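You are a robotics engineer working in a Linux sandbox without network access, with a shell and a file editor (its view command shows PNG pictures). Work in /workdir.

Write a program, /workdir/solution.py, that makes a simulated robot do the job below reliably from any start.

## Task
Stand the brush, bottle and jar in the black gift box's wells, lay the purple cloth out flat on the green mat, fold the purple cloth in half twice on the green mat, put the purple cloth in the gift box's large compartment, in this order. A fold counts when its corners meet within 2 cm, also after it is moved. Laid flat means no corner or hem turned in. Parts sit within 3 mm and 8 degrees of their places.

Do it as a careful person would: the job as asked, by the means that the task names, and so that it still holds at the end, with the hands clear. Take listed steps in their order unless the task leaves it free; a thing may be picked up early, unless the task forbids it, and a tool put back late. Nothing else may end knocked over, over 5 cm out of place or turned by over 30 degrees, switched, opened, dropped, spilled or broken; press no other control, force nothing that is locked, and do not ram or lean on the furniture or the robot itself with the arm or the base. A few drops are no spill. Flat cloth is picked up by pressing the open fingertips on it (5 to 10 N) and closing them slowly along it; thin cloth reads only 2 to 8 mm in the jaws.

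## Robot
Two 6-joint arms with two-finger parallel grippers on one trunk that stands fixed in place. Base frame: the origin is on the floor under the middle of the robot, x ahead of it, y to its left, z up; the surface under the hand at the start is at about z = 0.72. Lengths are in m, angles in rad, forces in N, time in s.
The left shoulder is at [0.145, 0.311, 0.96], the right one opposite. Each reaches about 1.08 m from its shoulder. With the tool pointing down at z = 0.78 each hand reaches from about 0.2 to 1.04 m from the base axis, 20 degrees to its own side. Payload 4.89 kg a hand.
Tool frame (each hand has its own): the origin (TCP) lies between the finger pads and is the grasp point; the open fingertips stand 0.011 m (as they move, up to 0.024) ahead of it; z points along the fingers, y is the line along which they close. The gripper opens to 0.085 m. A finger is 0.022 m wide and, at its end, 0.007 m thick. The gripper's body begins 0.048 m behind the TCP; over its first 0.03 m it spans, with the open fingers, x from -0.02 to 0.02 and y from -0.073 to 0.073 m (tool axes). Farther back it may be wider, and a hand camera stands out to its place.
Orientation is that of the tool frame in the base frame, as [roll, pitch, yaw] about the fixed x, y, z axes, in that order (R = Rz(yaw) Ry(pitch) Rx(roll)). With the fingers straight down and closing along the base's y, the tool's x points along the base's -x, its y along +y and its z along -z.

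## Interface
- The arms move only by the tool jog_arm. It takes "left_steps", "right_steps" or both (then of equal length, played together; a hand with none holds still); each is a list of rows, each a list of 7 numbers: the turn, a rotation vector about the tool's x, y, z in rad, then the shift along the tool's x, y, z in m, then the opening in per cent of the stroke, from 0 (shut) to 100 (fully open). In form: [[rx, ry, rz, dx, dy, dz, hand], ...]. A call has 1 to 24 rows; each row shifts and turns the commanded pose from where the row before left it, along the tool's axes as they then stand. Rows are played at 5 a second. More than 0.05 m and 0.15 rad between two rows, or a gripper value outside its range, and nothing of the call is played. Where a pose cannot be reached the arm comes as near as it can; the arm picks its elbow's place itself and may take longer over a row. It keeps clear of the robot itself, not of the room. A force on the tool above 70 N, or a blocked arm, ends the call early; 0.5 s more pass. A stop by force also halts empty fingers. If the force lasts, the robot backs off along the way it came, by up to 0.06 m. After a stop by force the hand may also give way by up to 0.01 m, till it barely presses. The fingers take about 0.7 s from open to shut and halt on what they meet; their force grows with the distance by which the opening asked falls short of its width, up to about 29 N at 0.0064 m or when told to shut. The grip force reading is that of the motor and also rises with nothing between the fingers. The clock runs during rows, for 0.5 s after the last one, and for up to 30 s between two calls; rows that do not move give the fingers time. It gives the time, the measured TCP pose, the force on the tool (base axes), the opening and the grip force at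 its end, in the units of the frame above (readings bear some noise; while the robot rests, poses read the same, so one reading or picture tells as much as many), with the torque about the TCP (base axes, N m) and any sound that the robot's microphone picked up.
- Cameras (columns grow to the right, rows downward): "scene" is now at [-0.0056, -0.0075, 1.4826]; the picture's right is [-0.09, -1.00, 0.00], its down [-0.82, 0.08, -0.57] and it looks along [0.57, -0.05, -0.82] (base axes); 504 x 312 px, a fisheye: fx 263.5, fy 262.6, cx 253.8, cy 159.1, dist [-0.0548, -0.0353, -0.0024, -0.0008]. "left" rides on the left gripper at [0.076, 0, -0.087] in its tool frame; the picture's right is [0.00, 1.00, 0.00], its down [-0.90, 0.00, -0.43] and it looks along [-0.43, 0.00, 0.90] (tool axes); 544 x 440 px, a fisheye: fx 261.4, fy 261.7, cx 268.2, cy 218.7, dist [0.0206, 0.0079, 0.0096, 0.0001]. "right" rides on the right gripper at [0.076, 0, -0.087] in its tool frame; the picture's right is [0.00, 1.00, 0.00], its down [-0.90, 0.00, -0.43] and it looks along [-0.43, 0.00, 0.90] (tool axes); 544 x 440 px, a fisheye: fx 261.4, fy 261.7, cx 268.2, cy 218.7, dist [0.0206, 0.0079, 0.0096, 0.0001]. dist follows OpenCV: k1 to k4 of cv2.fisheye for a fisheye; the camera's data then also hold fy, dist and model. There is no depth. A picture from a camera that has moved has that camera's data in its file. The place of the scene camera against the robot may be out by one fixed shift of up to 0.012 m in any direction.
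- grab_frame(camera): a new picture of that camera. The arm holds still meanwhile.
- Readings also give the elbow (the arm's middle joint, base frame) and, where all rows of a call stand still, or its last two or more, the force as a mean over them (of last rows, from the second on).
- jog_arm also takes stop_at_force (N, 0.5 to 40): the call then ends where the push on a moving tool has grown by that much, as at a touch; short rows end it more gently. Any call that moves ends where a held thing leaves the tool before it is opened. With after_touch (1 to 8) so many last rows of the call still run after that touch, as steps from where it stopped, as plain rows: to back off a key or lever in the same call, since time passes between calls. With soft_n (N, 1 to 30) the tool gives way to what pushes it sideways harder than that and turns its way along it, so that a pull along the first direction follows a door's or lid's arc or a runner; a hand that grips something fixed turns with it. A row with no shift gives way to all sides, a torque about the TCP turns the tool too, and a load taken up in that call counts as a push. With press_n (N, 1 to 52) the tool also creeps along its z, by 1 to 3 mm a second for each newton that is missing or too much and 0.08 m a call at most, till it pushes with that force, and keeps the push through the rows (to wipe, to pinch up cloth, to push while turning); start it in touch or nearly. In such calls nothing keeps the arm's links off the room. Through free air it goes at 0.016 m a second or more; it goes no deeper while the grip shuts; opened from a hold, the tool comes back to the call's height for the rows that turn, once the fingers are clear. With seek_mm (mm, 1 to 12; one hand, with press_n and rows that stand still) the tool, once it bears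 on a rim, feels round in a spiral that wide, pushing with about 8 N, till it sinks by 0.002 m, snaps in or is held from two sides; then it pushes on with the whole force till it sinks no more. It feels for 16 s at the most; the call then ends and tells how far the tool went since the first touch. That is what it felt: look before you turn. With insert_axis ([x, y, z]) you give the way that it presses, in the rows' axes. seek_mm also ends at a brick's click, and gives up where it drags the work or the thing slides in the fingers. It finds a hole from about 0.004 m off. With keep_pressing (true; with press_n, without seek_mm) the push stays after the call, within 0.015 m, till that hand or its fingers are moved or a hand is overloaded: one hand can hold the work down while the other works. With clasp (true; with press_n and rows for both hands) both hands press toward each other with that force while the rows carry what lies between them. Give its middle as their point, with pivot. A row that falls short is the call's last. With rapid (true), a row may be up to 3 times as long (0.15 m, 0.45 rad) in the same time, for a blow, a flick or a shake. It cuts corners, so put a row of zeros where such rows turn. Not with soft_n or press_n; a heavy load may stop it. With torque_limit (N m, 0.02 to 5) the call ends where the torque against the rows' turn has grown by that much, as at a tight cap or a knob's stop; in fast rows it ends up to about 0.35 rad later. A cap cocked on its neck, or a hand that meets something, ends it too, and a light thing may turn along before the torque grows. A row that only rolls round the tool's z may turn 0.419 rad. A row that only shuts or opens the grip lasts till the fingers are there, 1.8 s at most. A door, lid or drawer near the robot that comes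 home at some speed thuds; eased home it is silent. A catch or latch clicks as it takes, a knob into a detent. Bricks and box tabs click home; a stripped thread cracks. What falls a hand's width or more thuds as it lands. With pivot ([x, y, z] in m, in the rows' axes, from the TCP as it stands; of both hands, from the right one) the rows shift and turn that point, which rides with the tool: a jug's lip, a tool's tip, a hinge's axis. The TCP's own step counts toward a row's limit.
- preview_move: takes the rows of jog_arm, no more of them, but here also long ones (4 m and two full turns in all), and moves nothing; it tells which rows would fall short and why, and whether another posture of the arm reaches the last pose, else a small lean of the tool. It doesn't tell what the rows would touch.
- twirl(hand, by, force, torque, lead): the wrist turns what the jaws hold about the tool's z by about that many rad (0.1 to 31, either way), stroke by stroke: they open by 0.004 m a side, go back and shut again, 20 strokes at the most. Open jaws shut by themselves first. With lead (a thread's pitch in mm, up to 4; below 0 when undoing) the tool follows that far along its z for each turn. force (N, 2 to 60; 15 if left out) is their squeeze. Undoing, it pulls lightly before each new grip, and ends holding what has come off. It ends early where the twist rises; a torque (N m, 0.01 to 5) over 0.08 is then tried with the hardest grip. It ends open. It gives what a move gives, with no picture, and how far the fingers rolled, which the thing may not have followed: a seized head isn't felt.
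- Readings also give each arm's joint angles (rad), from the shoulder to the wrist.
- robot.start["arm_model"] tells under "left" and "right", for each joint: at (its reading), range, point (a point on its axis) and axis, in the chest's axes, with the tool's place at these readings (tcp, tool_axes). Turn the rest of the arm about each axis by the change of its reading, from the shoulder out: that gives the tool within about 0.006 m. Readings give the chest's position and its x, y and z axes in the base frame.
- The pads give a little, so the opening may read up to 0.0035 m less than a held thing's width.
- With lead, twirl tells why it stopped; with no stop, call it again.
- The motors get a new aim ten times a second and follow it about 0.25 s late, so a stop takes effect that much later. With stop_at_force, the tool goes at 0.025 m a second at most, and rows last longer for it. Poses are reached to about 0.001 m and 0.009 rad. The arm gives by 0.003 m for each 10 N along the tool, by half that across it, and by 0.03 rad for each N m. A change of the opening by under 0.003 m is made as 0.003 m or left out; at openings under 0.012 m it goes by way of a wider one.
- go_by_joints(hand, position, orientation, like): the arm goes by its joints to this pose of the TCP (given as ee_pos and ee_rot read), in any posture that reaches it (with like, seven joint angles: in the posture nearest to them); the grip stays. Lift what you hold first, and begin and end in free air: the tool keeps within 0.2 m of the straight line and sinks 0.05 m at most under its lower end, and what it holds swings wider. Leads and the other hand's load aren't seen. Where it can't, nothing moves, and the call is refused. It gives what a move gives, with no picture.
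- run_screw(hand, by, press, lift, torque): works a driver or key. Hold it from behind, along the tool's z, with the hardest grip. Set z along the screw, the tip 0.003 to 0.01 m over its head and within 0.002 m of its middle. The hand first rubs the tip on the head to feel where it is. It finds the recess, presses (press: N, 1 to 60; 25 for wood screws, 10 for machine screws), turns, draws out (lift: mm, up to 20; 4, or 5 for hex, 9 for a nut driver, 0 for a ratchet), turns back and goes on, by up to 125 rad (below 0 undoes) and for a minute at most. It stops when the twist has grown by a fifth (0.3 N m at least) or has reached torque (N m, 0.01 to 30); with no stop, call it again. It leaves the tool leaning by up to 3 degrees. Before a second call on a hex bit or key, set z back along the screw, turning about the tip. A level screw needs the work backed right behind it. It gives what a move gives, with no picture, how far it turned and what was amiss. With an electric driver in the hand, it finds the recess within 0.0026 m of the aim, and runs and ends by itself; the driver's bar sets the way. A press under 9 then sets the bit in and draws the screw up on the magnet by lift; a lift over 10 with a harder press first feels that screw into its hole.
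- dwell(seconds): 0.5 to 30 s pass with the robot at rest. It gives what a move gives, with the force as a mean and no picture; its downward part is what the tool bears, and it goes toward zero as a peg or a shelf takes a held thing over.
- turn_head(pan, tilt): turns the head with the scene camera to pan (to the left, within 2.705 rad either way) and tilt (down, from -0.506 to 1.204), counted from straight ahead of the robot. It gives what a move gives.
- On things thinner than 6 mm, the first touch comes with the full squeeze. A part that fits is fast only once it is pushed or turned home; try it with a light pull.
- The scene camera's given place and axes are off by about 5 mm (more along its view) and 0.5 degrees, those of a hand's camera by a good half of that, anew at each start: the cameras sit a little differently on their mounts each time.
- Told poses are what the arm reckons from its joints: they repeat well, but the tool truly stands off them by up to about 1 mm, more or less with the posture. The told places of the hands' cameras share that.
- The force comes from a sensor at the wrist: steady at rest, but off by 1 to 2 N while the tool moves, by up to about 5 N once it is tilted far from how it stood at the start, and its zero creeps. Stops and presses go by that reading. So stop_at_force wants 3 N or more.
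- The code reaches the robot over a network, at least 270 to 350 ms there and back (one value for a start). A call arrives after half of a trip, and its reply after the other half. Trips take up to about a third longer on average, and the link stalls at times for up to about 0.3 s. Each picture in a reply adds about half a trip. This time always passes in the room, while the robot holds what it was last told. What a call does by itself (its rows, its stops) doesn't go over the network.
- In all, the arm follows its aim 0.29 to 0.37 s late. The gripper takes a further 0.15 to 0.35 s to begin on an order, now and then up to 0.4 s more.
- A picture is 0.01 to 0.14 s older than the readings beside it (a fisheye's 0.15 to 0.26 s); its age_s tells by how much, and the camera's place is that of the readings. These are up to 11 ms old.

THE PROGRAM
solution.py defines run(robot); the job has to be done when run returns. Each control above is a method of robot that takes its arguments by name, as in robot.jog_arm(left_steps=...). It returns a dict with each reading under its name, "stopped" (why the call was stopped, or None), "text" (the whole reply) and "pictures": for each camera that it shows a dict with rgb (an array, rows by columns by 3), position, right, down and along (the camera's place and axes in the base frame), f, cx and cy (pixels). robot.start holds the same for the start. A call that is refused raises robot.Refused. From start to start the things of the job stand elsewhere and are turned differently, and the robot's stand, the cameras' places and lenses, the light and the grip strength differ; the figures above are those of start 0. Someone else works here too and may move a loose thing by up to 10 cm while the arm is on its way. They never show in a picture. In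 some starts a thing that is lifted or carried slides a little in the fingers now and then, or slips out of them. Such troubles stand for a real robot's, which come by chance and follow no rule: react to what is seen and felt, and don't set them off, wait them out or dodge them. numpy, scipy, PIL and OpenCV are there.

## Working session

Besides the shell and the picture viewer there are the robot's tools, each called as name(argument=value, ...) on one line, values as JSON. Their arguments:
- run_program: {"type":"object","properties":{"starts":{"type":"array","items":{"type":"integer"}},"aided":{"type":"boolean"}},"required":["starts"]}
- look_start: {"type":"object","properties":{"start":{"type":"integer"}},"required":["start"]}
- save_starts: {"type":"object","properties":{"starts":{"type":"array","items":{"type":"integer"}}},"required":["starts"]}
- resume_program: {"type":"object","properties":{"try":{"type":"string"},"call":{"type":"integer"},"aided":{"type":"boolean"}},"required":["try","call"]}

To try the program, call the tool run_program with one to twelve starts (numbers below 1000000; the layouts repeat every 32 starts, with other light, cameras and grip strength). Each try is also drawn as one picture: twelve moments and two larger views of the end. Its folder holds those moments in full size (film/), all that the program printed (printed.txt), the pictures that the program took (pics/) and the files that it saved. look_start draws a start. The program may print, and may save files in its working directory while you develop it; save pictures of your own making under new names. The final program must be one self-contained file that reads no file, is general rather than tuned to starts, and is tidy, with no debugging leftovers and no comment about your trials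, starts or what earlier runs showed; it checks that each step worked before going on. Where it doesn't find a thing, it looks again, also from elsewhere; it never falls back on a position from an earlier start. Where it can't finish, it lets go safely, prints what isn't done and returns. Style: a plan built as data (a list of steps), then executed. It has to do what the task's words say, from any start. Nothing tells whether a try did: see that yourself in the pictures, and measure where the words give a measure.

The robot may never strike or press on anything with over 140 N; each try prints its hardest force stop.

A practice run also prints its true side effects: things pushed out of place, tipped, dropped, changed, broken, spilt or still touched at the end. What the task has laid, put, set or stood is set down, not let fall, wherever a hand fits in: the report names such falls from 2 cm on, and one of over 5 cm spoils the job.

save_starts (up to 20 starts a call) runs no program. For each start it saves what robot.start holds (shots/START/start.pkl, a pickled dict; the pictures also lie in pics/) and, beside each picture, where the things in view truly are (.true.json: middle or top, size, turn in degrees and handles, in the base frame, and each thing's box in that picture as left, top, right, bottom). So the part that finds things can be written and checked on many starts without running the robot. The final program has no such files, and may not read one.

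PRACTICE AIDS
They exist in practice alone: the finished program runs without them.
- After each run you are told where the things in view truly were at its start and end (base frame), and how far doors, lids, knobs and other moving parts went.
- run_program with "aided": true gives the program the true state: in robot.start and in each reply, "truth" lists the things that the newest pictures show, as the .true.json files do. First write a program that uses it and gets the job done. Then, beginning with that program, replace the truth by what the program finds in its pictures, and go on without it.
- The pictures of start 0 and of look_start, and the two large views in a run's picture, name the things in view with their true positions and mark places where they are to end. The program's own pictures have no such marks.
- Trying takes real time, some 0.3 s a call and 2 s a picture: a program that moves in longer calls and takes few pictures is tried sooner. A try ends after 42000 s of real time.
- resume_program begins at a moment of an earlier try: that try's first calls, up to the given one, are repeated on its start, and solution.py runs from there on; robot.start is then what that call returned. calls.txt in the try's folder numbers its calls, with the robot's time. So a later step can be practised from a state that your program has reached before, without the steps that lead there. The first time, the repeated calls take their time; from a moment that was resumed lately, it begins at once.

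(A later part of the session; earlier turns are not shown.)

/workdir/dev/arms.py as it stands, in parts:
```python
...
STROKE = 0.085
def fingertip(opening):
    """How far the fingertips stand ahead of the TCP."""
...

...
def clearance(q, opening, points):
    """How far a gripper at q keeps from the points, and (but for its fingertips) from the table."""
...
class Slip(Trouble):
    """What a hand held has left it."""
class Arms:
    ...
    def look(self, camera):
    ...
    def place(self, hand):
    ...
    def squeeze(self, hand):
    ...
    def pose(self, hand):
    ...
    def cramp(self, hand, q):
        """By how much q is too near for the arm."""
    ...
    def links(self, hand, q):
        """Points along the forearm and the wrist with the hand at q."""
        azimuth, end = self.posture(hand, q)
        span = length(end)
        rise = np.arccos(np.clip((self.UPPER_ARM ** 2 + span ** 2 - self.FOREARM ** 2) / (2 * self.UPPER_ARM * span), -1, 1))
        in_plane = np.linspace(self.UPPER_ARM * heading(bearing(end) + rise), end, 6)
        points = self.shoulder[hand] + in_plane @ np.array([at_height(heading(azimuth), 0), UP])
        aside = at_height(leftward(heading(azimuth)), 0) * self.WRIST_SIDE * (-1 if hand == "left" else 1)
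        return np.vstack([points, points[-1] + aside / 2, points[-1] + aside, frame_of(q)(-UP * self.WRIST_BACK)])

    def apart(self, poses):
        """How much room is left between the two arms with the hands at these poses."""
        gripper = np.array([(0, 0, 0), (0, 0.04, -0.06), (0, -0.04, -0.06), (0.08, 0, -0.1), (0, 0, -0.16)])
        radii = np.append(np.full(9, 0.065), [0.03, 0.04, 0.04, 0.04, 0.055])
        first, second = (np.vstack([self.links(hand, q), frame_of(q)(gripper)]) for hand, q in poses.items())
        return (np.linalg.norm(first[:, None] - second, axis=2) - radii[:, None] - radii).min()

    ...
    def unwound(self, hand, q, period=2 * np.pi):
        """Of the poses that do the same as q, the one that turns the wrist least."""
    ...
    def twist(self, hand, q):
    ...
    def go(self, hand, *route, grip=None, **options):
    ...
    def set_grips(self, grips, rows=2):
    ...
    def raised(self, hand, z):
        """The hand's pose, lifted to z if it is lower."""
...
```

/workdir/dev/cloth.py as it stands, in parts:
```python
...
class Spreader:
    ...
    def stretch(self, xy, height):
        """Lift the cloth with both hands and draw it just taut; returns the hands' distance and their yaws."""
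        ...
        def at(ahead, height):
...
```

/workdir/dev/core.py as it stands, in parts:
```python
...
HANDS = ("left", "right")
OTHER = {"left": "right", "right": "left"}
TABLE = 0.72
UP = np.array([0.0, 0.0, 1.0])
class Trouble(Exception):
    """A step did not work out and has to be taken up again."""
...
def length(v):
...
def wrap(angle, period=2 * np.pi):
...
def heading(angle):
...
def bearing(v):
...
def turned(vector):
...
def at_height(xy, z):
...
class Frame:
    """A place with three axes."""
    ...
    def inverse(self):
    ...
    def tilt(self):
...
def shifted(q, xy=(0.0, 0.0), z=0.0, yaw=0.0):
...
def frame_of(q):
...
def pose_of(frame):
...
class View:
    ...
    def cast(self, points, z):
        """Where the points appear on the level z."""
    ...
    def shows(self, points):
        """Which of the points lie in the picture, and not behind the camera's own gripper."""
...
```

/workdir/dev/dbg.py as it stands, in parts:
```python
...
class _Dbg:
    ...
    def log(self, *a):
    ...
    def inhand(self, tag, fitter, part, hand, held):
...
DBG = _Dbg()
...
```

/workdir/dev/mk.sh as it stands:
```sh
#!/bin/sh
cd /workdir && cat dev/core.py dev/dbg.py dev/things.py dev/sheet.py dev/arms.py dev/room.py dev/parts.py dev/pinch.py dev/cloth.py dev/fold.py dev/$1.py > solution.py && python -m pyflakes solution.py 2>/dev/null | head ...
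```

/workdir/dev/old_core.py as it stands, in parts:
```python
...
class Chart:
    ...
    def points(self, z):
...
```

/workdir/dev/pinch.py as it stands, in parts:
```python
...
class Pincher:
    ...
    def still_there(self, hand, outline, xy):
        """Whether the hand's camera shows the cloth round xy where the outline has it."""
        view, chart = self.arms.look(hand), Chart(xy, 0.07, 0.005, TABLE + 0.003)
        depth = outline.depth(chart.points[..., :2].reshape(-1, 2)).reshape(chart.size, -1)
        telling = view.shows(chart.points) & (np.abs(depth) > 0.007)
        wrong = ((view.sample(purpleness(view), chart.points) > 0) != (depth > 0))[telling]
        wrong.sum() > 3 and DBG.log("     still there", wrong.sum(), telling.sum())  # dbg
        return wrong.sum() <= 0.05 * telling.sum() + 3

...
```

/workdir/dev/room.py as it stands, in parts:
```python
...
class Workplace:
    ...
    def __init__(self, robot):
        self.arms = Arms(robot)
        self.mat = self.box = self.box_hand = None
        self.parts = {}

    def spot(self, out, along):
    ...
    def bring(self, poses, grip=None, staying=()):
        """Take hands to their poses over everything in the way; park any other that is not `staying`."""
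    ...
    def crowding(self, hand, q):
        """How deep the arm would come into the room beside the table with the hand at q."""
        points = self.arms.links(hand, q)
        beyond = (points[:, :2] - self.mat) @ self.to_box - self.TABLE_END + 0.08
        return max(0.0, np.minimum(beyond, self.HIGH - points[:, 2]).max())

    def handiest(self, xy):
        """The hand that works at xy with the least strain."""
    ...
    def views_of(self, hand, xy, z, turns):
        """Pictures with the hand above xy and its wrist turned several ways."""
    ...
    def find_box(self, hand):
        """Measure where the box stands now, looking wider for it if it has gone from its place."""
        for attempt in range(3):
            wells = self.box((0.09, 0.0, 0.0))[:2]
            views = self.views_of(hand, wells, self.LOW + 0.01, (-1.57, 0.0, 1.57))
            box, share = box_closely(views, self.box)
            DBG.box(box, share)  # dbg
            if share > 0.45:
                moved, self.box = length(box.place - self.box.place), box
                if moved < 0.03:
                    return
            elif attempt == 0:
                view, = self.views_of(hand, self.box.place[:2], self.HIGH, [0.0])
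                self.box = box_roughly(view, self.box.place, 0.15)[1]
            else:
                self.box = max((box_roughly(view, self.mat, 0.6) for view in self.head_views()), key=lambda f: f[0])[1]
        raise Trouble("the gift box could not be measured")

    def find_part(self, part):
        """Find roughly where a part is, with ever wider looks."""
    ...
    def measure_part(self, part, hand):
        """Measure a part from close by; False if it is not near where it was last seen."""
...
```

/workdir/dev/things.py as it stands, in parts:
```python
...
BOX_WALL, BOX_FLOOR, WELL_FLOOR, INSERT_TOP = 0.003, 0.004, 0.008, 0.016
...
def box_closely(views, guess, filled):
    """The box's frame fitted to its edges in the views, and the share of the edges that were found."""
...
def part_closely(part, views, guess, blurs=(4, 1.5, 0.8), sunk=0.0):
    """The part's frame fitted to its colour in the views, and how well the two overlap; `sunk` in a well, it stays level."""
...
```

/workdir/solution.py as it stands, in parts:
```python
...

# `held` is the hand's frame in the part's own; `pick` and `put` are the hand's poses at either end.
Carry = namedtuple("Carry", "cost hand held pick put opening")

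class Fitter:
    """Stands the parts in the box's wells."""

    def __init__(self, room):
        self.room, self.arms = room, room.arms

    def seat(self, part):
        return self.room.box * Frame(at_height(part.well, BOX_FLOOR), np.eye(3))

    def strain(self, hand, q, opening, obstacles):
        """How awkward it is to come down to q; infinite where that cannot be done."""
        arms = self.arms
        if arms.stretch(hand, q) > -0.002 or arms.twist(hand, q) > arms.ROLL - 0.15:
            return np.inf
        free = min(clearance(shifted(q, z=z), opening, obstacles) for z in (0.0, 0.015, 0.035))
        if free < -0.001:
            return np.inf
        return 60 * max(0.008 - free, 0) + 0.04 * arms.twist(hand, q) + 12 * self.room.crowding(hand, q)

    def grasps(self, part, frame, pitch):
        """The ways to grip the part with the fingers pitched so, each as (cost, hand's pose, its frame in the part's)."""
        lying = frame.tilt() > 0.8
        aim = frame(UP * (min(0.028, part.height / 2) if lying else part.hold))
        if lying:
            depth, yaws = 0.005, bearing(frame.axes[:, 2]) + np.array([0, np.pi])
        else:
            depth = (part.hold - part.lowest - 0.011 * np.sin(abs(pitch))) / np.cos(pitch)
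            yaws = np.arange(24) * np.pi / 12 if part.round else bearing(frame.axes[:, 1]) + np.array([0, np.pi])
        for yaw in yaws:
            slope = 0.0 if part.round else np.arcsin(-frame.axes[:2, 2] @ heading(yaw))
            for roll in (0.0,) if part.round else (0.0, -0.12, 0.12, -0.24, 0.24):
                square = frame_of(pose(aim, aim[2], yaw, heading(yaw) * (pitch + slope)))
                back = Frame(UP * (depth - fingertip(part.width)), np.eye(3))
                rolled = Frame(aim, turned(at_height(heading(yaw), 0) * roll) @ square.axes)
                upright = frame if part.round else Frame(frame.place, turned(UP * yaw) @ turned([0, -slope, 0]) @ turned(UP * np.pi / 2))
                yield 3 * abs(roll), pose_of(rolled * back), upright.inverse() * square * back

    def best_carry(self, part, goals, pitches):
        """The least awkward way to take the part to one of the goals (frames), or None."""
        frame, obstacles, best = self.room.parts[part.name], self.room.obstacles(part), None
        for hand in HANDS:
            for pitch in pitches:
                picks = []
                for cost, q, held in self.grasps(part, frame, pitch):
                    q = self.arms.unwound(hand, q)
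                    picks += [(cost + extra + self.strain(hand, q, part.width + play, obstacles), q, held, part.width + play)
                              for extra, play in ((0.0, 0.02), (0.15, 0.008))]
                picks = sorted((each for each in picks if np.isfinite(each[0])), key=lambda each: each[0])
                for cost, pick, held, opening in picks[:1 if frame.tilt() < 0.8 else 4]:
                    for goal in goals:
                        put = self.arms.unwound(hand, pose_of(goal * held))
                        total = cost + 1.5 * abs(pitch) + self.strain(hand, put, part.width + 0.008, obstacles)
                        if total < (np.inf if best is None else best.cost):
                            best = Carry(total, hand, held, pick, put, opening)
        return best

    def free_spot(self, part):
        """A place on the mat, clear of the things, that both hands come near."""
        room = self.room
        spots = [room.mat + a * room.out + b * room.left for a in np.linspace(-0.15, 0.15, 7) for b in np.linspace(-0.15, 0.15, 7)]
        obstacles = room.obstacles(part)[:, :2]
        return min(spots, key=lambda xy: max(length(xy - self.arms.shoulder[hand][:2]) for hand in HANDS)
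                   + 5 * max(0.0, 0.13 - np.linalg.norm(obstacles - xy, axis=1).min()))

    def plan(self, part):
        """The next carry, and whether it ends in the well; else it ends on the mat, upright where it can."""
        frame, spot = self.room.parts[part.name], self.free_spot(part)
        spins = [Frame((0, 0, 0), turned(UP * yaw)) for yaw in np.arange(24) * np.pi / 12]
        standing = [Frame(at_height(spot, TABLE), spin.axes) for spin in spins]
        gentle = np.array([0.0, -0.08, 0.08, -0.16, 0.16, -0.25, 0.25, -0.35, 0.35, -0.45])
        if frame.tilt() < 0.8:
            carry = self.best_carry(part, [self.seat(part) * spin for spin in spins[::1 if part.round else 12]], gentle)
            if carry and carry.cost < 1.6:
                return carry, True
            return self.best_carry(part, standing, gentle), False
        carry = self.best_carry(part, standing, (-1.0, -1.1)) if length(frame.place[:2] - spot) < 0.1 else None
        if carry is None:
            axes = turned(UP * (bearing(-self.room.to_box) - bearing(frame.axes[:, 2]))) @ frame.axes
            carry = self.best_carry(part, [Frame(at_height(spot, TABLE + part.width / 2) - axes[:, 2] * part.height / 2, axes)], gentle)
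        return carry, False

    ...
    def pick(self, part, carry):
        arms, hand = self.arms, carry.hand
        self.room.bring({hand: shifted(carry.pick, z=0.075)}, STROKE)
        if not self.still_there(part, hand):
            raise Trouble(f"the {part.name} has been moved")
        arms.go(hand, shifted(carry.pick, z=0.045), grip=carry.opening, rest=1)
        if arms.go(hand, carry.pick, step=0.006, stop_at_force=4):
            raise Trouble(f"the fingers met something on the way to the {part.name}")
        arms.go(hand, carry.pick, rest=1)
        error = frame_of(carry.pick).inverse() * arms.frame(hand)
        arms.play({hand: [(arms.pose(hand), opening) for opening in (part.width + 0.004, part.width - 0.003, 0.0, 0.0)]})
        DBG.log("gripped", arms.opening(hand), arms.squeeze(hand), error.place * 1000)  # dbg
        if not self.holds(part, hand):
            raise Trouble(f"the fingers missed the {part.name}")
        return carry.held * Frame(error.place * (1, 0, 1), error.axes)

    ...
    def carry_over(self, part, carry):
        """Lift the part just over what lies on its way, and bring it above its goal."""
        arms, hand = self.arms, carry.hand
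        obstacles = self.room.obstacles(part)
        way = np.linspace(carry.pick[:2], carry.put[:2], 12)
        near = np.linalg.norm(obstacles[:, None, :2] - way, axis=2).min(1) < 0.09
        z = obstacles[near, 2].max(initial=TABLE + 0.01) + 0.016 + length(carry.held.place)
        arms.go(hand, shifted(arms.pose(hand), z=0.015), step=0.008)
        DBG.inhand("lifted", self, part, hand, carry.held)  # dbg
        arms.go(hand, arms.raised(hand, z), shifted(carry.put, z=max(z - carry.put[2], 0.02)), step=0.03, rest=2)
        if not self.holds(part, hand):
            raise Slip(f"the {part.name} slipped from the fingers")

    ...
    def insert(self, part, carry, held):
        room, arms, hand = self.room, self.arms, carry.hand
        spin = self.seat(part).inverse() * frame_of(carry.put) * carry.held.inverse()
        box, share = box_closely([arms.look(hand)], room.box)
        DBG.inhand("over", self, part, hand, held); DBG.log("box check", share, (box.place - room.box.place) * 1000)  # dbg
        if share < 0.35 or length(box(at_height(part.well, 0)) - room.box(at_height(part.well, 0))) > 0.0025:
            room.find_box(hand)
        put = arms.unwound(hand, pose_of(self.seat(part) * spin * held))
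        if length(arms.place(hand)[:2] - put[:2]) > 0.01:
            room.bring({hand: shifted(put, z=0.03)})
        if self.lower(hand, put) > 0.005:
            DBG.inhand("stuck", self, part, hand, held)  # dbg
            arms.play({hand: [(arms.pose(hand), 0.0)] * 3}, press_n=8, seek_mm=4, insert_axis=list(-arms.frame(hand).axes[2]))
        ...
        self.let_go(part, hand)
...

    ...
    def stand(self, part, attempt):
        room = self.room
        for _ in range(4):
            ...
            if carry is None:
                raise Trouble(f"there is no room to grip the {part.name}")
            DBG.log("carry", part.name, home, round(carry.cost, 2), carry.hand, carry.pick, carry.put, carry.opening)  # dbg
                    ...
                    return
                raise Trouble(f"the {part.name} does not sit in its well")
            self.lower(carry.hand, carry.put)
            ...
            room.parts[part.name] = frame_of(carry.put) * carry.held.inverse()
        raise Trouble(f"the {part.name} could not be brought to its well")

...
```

```bash
cd /workdir; mkdir -p dev/old16; cp dev/arms.py dev/room.py dev/parts.py dev/pinch.py dev/cloth.py dev/fold.py dev/sheet.py dev/dbg.py dev/old16/
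python - <<'E'
import re
def sub(f,a,b,n=1):
    s=open(f).read(); assert s.count(a)>=1,(f,a); open(f,'w').write(s.replace(a,b) if n==0 else s.replace(a,b,n))
A='dev/arms.py'
sub(A,'''        """Points along the forearm and the wrist with the hand at q."""''','''        """Points along the arm, from the shoulder to the wrist, with the hand at q."""''')
sub(A,'''        return np.vstack([points, points[-1] + aside / 2, points[-1] + aside, frame_of(q)(-UP * self.WRIST_BACK)])''',
'''        upper_arm = np.linspace(self.shoulder[hand], points[0], 4) + aside
        return np.vstack([upper_arm, points, points[-1] + aside / 2, points[-1] + aside, frame_of(q)(-UP * self.WRIST_BACK)])''')
sub(A,'np.full(9, 0.065)','np.full(13, 0.065)')
R='dev/room.py'
sub(R,'''        self.parts = {}
''','''        self.parts, self.filled = {}, set()
        self.dice = np.random.default_rng(0)
''')
sub(R,'''        """How deep the arm would come into the room beside the table with the hand at q."""''','''        """How deep the arm would come into the room beside the table, or into the other arm's, with the hand at q."""''')
sub(R,'''        return max(0.0, np.minimum(beyond, self.HIGH - points[:, 2]).max())''','''        return max(0.0, np.minimum(beyond, self.HIGH - points[:, 2]).max(), 0.38 - length(q[:2] - self.arms.shoulder[OTHER[hand]][:2]))''')
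sub(R,'box_closely(views, self.box)','box_closely(views, self.box, self.filled)')
sub(R,'if share > 0.45:','if share > 0.55:')
E
cat > dev/parts.py <<'E'

# ---------------------------------------------------------------- standing the parts in their wells

# `held` is the hand's frame in the part's own; `pick` and `put` are the hand's poses at either end.
Carry = namedtuple("Carry", "cost hand held pick put opening")


class Fitter:
    """Stands the parts in the box's wells."""

    def __init__(self, room):
        self.room, self.arms = room, room.arms
        self.whims = {}          # extra costs that vary the choice of grip from one attempt to the next
        self.doubted = None      # where a part was thought to be when it last seemed to have been moved
        self.carried = None

    def seat(self, part):
        return self.room.box * Frame(at_height(part.well, WELL_FLOOR), np.eye(3))

    def strain(self, hand, q, opening, obstacles):
        """How awkward it is to come down to q; infinite where that cannot be done."""
        arms = self.arms
        if arms.stretch(hand, q) > -0.002 or arms.cramp(hand, q) > -0.002 or arms.twist(hand, q) > arms.ROLL - 0.15:
            return np.inf
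        free = min(clearance(shifted(q, z=z), opening, obstacles) for z in (0.0, 0.015, 0.035))
        if free < -0.001:
            return np.inf
        return 60 * max(0.008 - free, 0) + 0.04 * arms.twist(hand, q) + 12 * self.room.crowding(hand, q)

    def grasps(self, part, frame, pitch):
        """The ways to grip the part with the fingers pitched so, each as (cost, hand's pose, its frame in the part's)."""
        lying = frame.tilt() > 0.8
        aim = frame(UP * (min(0.028, part.height / 2) if lying else part.hold))
        if lying:
            depth, yaws = 0.005, bearing(frame.axes[:, 2]) + np.array([0, np.pi])
        else:
            depth = (part.hold - part.lowest - 0.011 * np.sin(abs(pitch))) / np.cos(pitch)
            yaws = np.arange(24) * np.pi / 12 if part.round else bearing(frame.axes[:, 1]) + np.array([0, np.pi])
        for yaw in yaws:
            slope = 0.0 if part.round else np.arcsin(-frame.axes[:2, 2] @ heading(yaw))
            upright = frame if part.round else Frame(frame.place, turned(UP * yaw) @ turned([0, -slope, 0]) @ turned(UP * np.pi / 2))
            square = frame_of(pose(aim, aim[2], yaw, heading(yaw) * (pitch + slope)))
            back = Frame(UP * (depth - fingertip(part.width)), np.eye(3))
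            for roll in (0.0,) if part.round else (0.0, -0.12, 0.12, -0.24, 0.24):
                rolled = Frame(aim, turned(at_height(heading(yaw), 0) * roll) @ square.axes)
                yield 3 * abs(roll), pose_of(rolled * back), upright.inverse() * square * back

    def best_carry(self, part, goals, pitches):
        """The least awkward way to take the part to one of the goals (frames), or None."""
        frame, obstacles, best = self.room.parts[part.name], self.room.obstacles(part), None
        for hand, pitch in itertools.product(HANDS, pitches):
            picks = []
            for cost, q, held in self.grasps(part, frame, pitch):
                q = self.arms.unwound(hand, q)
                cost += 1.5 * abs(pitch) + self.whims[hand] @ heading(q[3])
                picks += [(cost + extra + self.strain(hand, q, part.width + play, obstacles), q, held, part.width + play)
                          for extra, play in ((0.0, 0.02), (0.15, 0.008))]
            picks = sorted((each for each in picks if np.isfinite(each[0])), key=lambda each: each[0])
            for (cost, pick, held, opening), goal in itertools.product(picks[:1 if part.round and frame.tilt() < 0.8 else 4], goals):
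                put = self.arms.unwound(hand, pose_of(goal * held))
                total = cost + self.strain(hand, put, part.width + 0.008, obstacles)
                if total < (np.inf if best is None else best.cost):
                    best = Carry(total, hand, held, pick, put, opening)
        return best

    def free_spot(self, part):
        """A place on the mat, clear of the things, that both hands come near."""
        room = self.room
        spots = [room.spot(*offset) for offset in itertools.product(np.linspace(-0.15, 0.15, 7), repeat=2)]
        obstacles = room.obstacles(part)[:, :2]
        return min(spots, key=lambda xy: max(length(xy - self.arms.shoulder[hand][:2]) for hand in HANDS)
                   + 5 * max(0.0, 0.13 - np.linalg.norm(obstacles - xy, axis=1).min()))

    def plan(self, part):
        """The next carry, and whether it ends in the well; else it ends on the mat, upright where it can."""
        frame, spot = self.room.parts[part.name], self.free_spot(part)
        spins = [Frame((0, 0, 0), turned(UP * yaw)) for yaw in np.arange(24) * np.pi / 12]
        standing = [Frame(at_height(spot, TABLE), spin.axes) for spin in spins]
        gentle, near_spot = (0.0, -0.08, 0.08, -0.16, 0.16, -0.25, 0.25, -0.35, 0.35, -0.45), length(frame.place[:2] - spot) < 0.1
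        if frame.tilt() < 0.8:
            carry = self.best_carry(part, [self.seat(part) * spin for spin in spins[::1 if part.round else 12]], gentle)
            home = carry is not None and (carry.cost < 1.6 or near_spot)
            carry = carry if home else self.best_carry(part, standing, gentle)
        else:
            axes = turned(UP * (bearing(-self.room.to_box) - bearing(frame.axes[:, 2]))) @ frame.axes
            lying = Frame(at_height(spot, TABLE + part.width / 2) - axes[:, 2] * part.height / 2, axes)
            home, carry = False, near_spot and self.best_carry(part, standing, (-1.0, -1.1)) or self.best_carry(part, [lying], gentle)
        if carry is None:
            raise Trouble(f"there is no room to grip the {part.name}")
        return carry, home

    def still_there(self, part, hand):
        """Whether one more picture shows the part where it was measured, or it was measured there twice."""
        known = self.room.parts[part.name]
        view = self.arms.look(hand)
        if not view.shows(known(UP * part.height)) or self.doubted is not None and length(self.doubted - known.place) < 0.003:
            return True
        frame, overlap = part_closely(part, [view], known, (1.5,))
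        moved = view.cast(frame(UP * part.hold), TABLE) - view.cast(known(UP * part.hold), TABLE)
        DBG.log("still there", round(overlap, 2), moved * 1000)  # dbg
        self.doubted = None if overlap > 0.4 and length(moved) < 0.004 else known.place
        return self.doubted is None

    def pick(self, part, carry):
        """Grip the part; returns the hand's frame in the part's own."""
        arms, hand = self.arms, carry.hand
        self.room.bring({hand: shifted(carry.pick, z=0.075)}, STROKE)
        if not self.still_there(part, hand):
            raise Trouble(f"the {part.name} has been moved")
        arms.go(hand, shifted(carry.pick, z=0.045), grip=carry.opening, rest=1)
        if arms.go(hand, carry.pick, step=0.006, stop_at_force=4):
            raise Trouble(f"the fingers met something on the way to the {part.name}")
        arms.go(hand, carry.pick, rest=1)
        error = frame_of(carry.pick).inverse() * arms.frame(hand)
        arms.play({hand: [(arms.pose(hand), opening) for opening in (part.width + 0.004, part.width - 0.003, 0.0, 0.0)]})
        DBG.log("gripped", arms.opening(hand), arms.squeeze(hand), error.place * 1000)  # dbg
        self.carried = (part, carry)
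        if not self.holds(part, hand):
            raise Trouble(f"the fingers missed the {part.name}")
        return carry.held * Frame(error.place * (1, 0, 1), error.axes)

    def holds(self, part, hand):
        return part.width - 0.006 < self.arms.opening(hand) < part.width + 0.003 and self.arms.squeeze(hand) > 3

    def carry_over(self, part, carry):
        """Lift the part just over what lies on its way, and bring it above its goal."""
        arms, hand = self.arms, carry.hand
        obstacles = self.room.obstacles(part)
        way = np.linspace(arms.place(hand)[:2], carry.put[:2], 12)
        near = np.linalg.norm(obstacles[:, None, :2] - way, axis=2).min(1) < 0.09
        z = obstacles[near, 2].max(initial=TABLE + 0.01) + 0.016 + length(carry.held.place)
        arms.go(hand, shifted(arms.pose(hand), z=0.015), step=0.008)
        arms.go(hand, arms.raised(hand, z), shifted(carry.put, z=max(z - carry.put[2], 0.02)), step=0.03, rest=2)
        if not self.holds(part, hand):
            raise Slip(f"the {part.name} slipped from the fingers")

    def lower(self, hand, put):
        """Lower the held part to `put`; True unless it comes to bear well above that."""
        arms = self.arms
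        arms.go(hand, shifted(put, z=0.018), step=0.012, rest=1)
        arms.go(hand, shifted(put, z=0.016), rest=1)
        arms.go(hand, shifted(put, z=-0.006), step=0.002, stop_at_force=4)
        DBG.log("lowered", (arms.place(hand) - put[:3]) * 1000, arms.readings[hand + "_force"])  # dbg
        return arms.place(hand)[2] - put[2] < 0.0035

    def let_go(self, part, hand):
        arms, self.carried = self.arms, None
        arms.set_grips({hand: max(part.width, arms.opening(hand)) + 0.008}, 4)
        arms.go(hand, shifted(arms.pose(hand), z=0.05), step=0.015)

    def put_down(self):
        """Set a part that is still held back where it was taken, and open the fingers."""
        if self.carried:
            part, carry = self.carried
            with contextlib.suppress(Trouble):
                if self.holds(part, carry.hand):
                    self.carry_over(part, carry._replace(put=carry.pick))
            with contextlib.suppress(Trouble):
                if self.arms.squeeze(carry.hand) > 3:
                    self.arms.go(carry.hand, shifted(self.arms.pose(carry.hand), z=-0.2), step=0.005, stop_at_force=4)
            self.let_go(part, carry.hand)

    def insert(self, part, carry, held):
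        """Lower the held part into its well and let go; True if it was felt to sink in."""
        room, arms, hand = self.room, self.arms, carry.hand
        spin = self.seat(part).inverse() * frame_of(carry.put) * carry.held.inverse()
        box, share = box_closely([arms.look(hand)], room.box, room.filled)
        DBG.log("box check", share, (box.place - room.box.place) * 1000)  # dbg
        if share < 0.5 or length(box(at_height(part.well, 0)) - room.box(at_height(part.well, 0))) > 0.0025:
            room.find_box(hand)
        put = arms.unwound(hand, pose_of(self.seat(part) * spin * held))
        if length(arms.place(hand)[:2] - put[:2]) > 0.01:
            room.bring({hand: shifted(put, z=0.03)})
        sunk = self.lower(hand, put)
        if not sunk:
            DBG.inhand("stuck", self, part, hand, held)  # dbg
            arms.play({hand: [(arms.pose(hand), 0.0)] * 3}, press_n=8, seek_mm=4, insert_axis=list(-arms.frame(hand).axes[2]))
            DBG.log("seek", (arms.place(hand) - put[:3]) * 1000, arms.readings["text"][:80], arms.readings["text"][-300:])  # dbg
            sunk = arms.place(hand)[2] - put[2] < 0.0035
        left_at = (arms.frame(hand) * held.inverse()).place
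        room.parts[part.name] = Frame(at_height(left_at[:2], self.seat(part).place[2]), (self.seat(part) * spin).axes)
        self.let_go(part, hand)
        return sunk

    def seated(self, part, views):
        """Whether the views show the part upright in its well, as the hand left it there."""
        left = self.room.parts[part.name]
        frame, overlap = part_closely(part, views, left, sunk=INSERT_TOP - WELL_FLOOR)
        off = left.inverse() * frame
        skew = 0.0 if part.round else abs(wrap(bearing(off.axes[:, 0]), np.pi))
        DBG.log("seated?", part.name, round(overlap, 2), off.place * 1000, round(np.degrees(skew), 1)); DBG.seat(part)  # dbg
        return overlap > 0.4 and length(off.place[:2]) < 0.004 and off.place[2] < 0.0035 and skew < 0.1

    def stand(self, part, attempt):
        """Take the part to its well, by way of the mat if it lies on its side or is hard to get at."""
        room = self.room
        self.whims = {hand: room.dice.normal(size=2) * 0.1 * min(attempt, 3) for hand in HANDS}
        room.filled.discard(part.well)
        for _ in range(5):
            if part.name not in room.parts:
                room.find_part(part)
            looker = room.handiest(room.parts[part.name].place[:2])
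            if not room.measure_part(part, looker):
                room.find_part(part)
                continue
            carry, home = self.plan(part)
            DBG.log("carry", part.name, home, round(carry.cost, 2), carry.hand, carry.pick, carry.put, carry.opening)  # dbg
            if home:
                if carry.hand != looker and not room.measure_part(part, carry.hand):
                    continue
                room.find_box(carry.hand)
                carry, home = self.plan(part)
            held = self.pick(part, carry)
            self.carry_over(part, carry)
            if home:
                if self.insert(part, carry, held) and self.seated(
                        part, room.views_of(carry.hand, self.seat(part).place[:2], room.LOW + 0.005, (-1.57, 1.57))):
                    room.filled.add(part.well)
                    return
                raise Trouble(f"the {part.name} does not sit in its well")
            self.lower(carry.hand, carry.put)
            self.let_go(part, carry.hand)
            room.parts[part.name] = frame_of(carry.put) * carry.held.inverse()
        raise Trouble(f"the {part.name} could not be brought to its well")
E
```

```text
(no output)
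```

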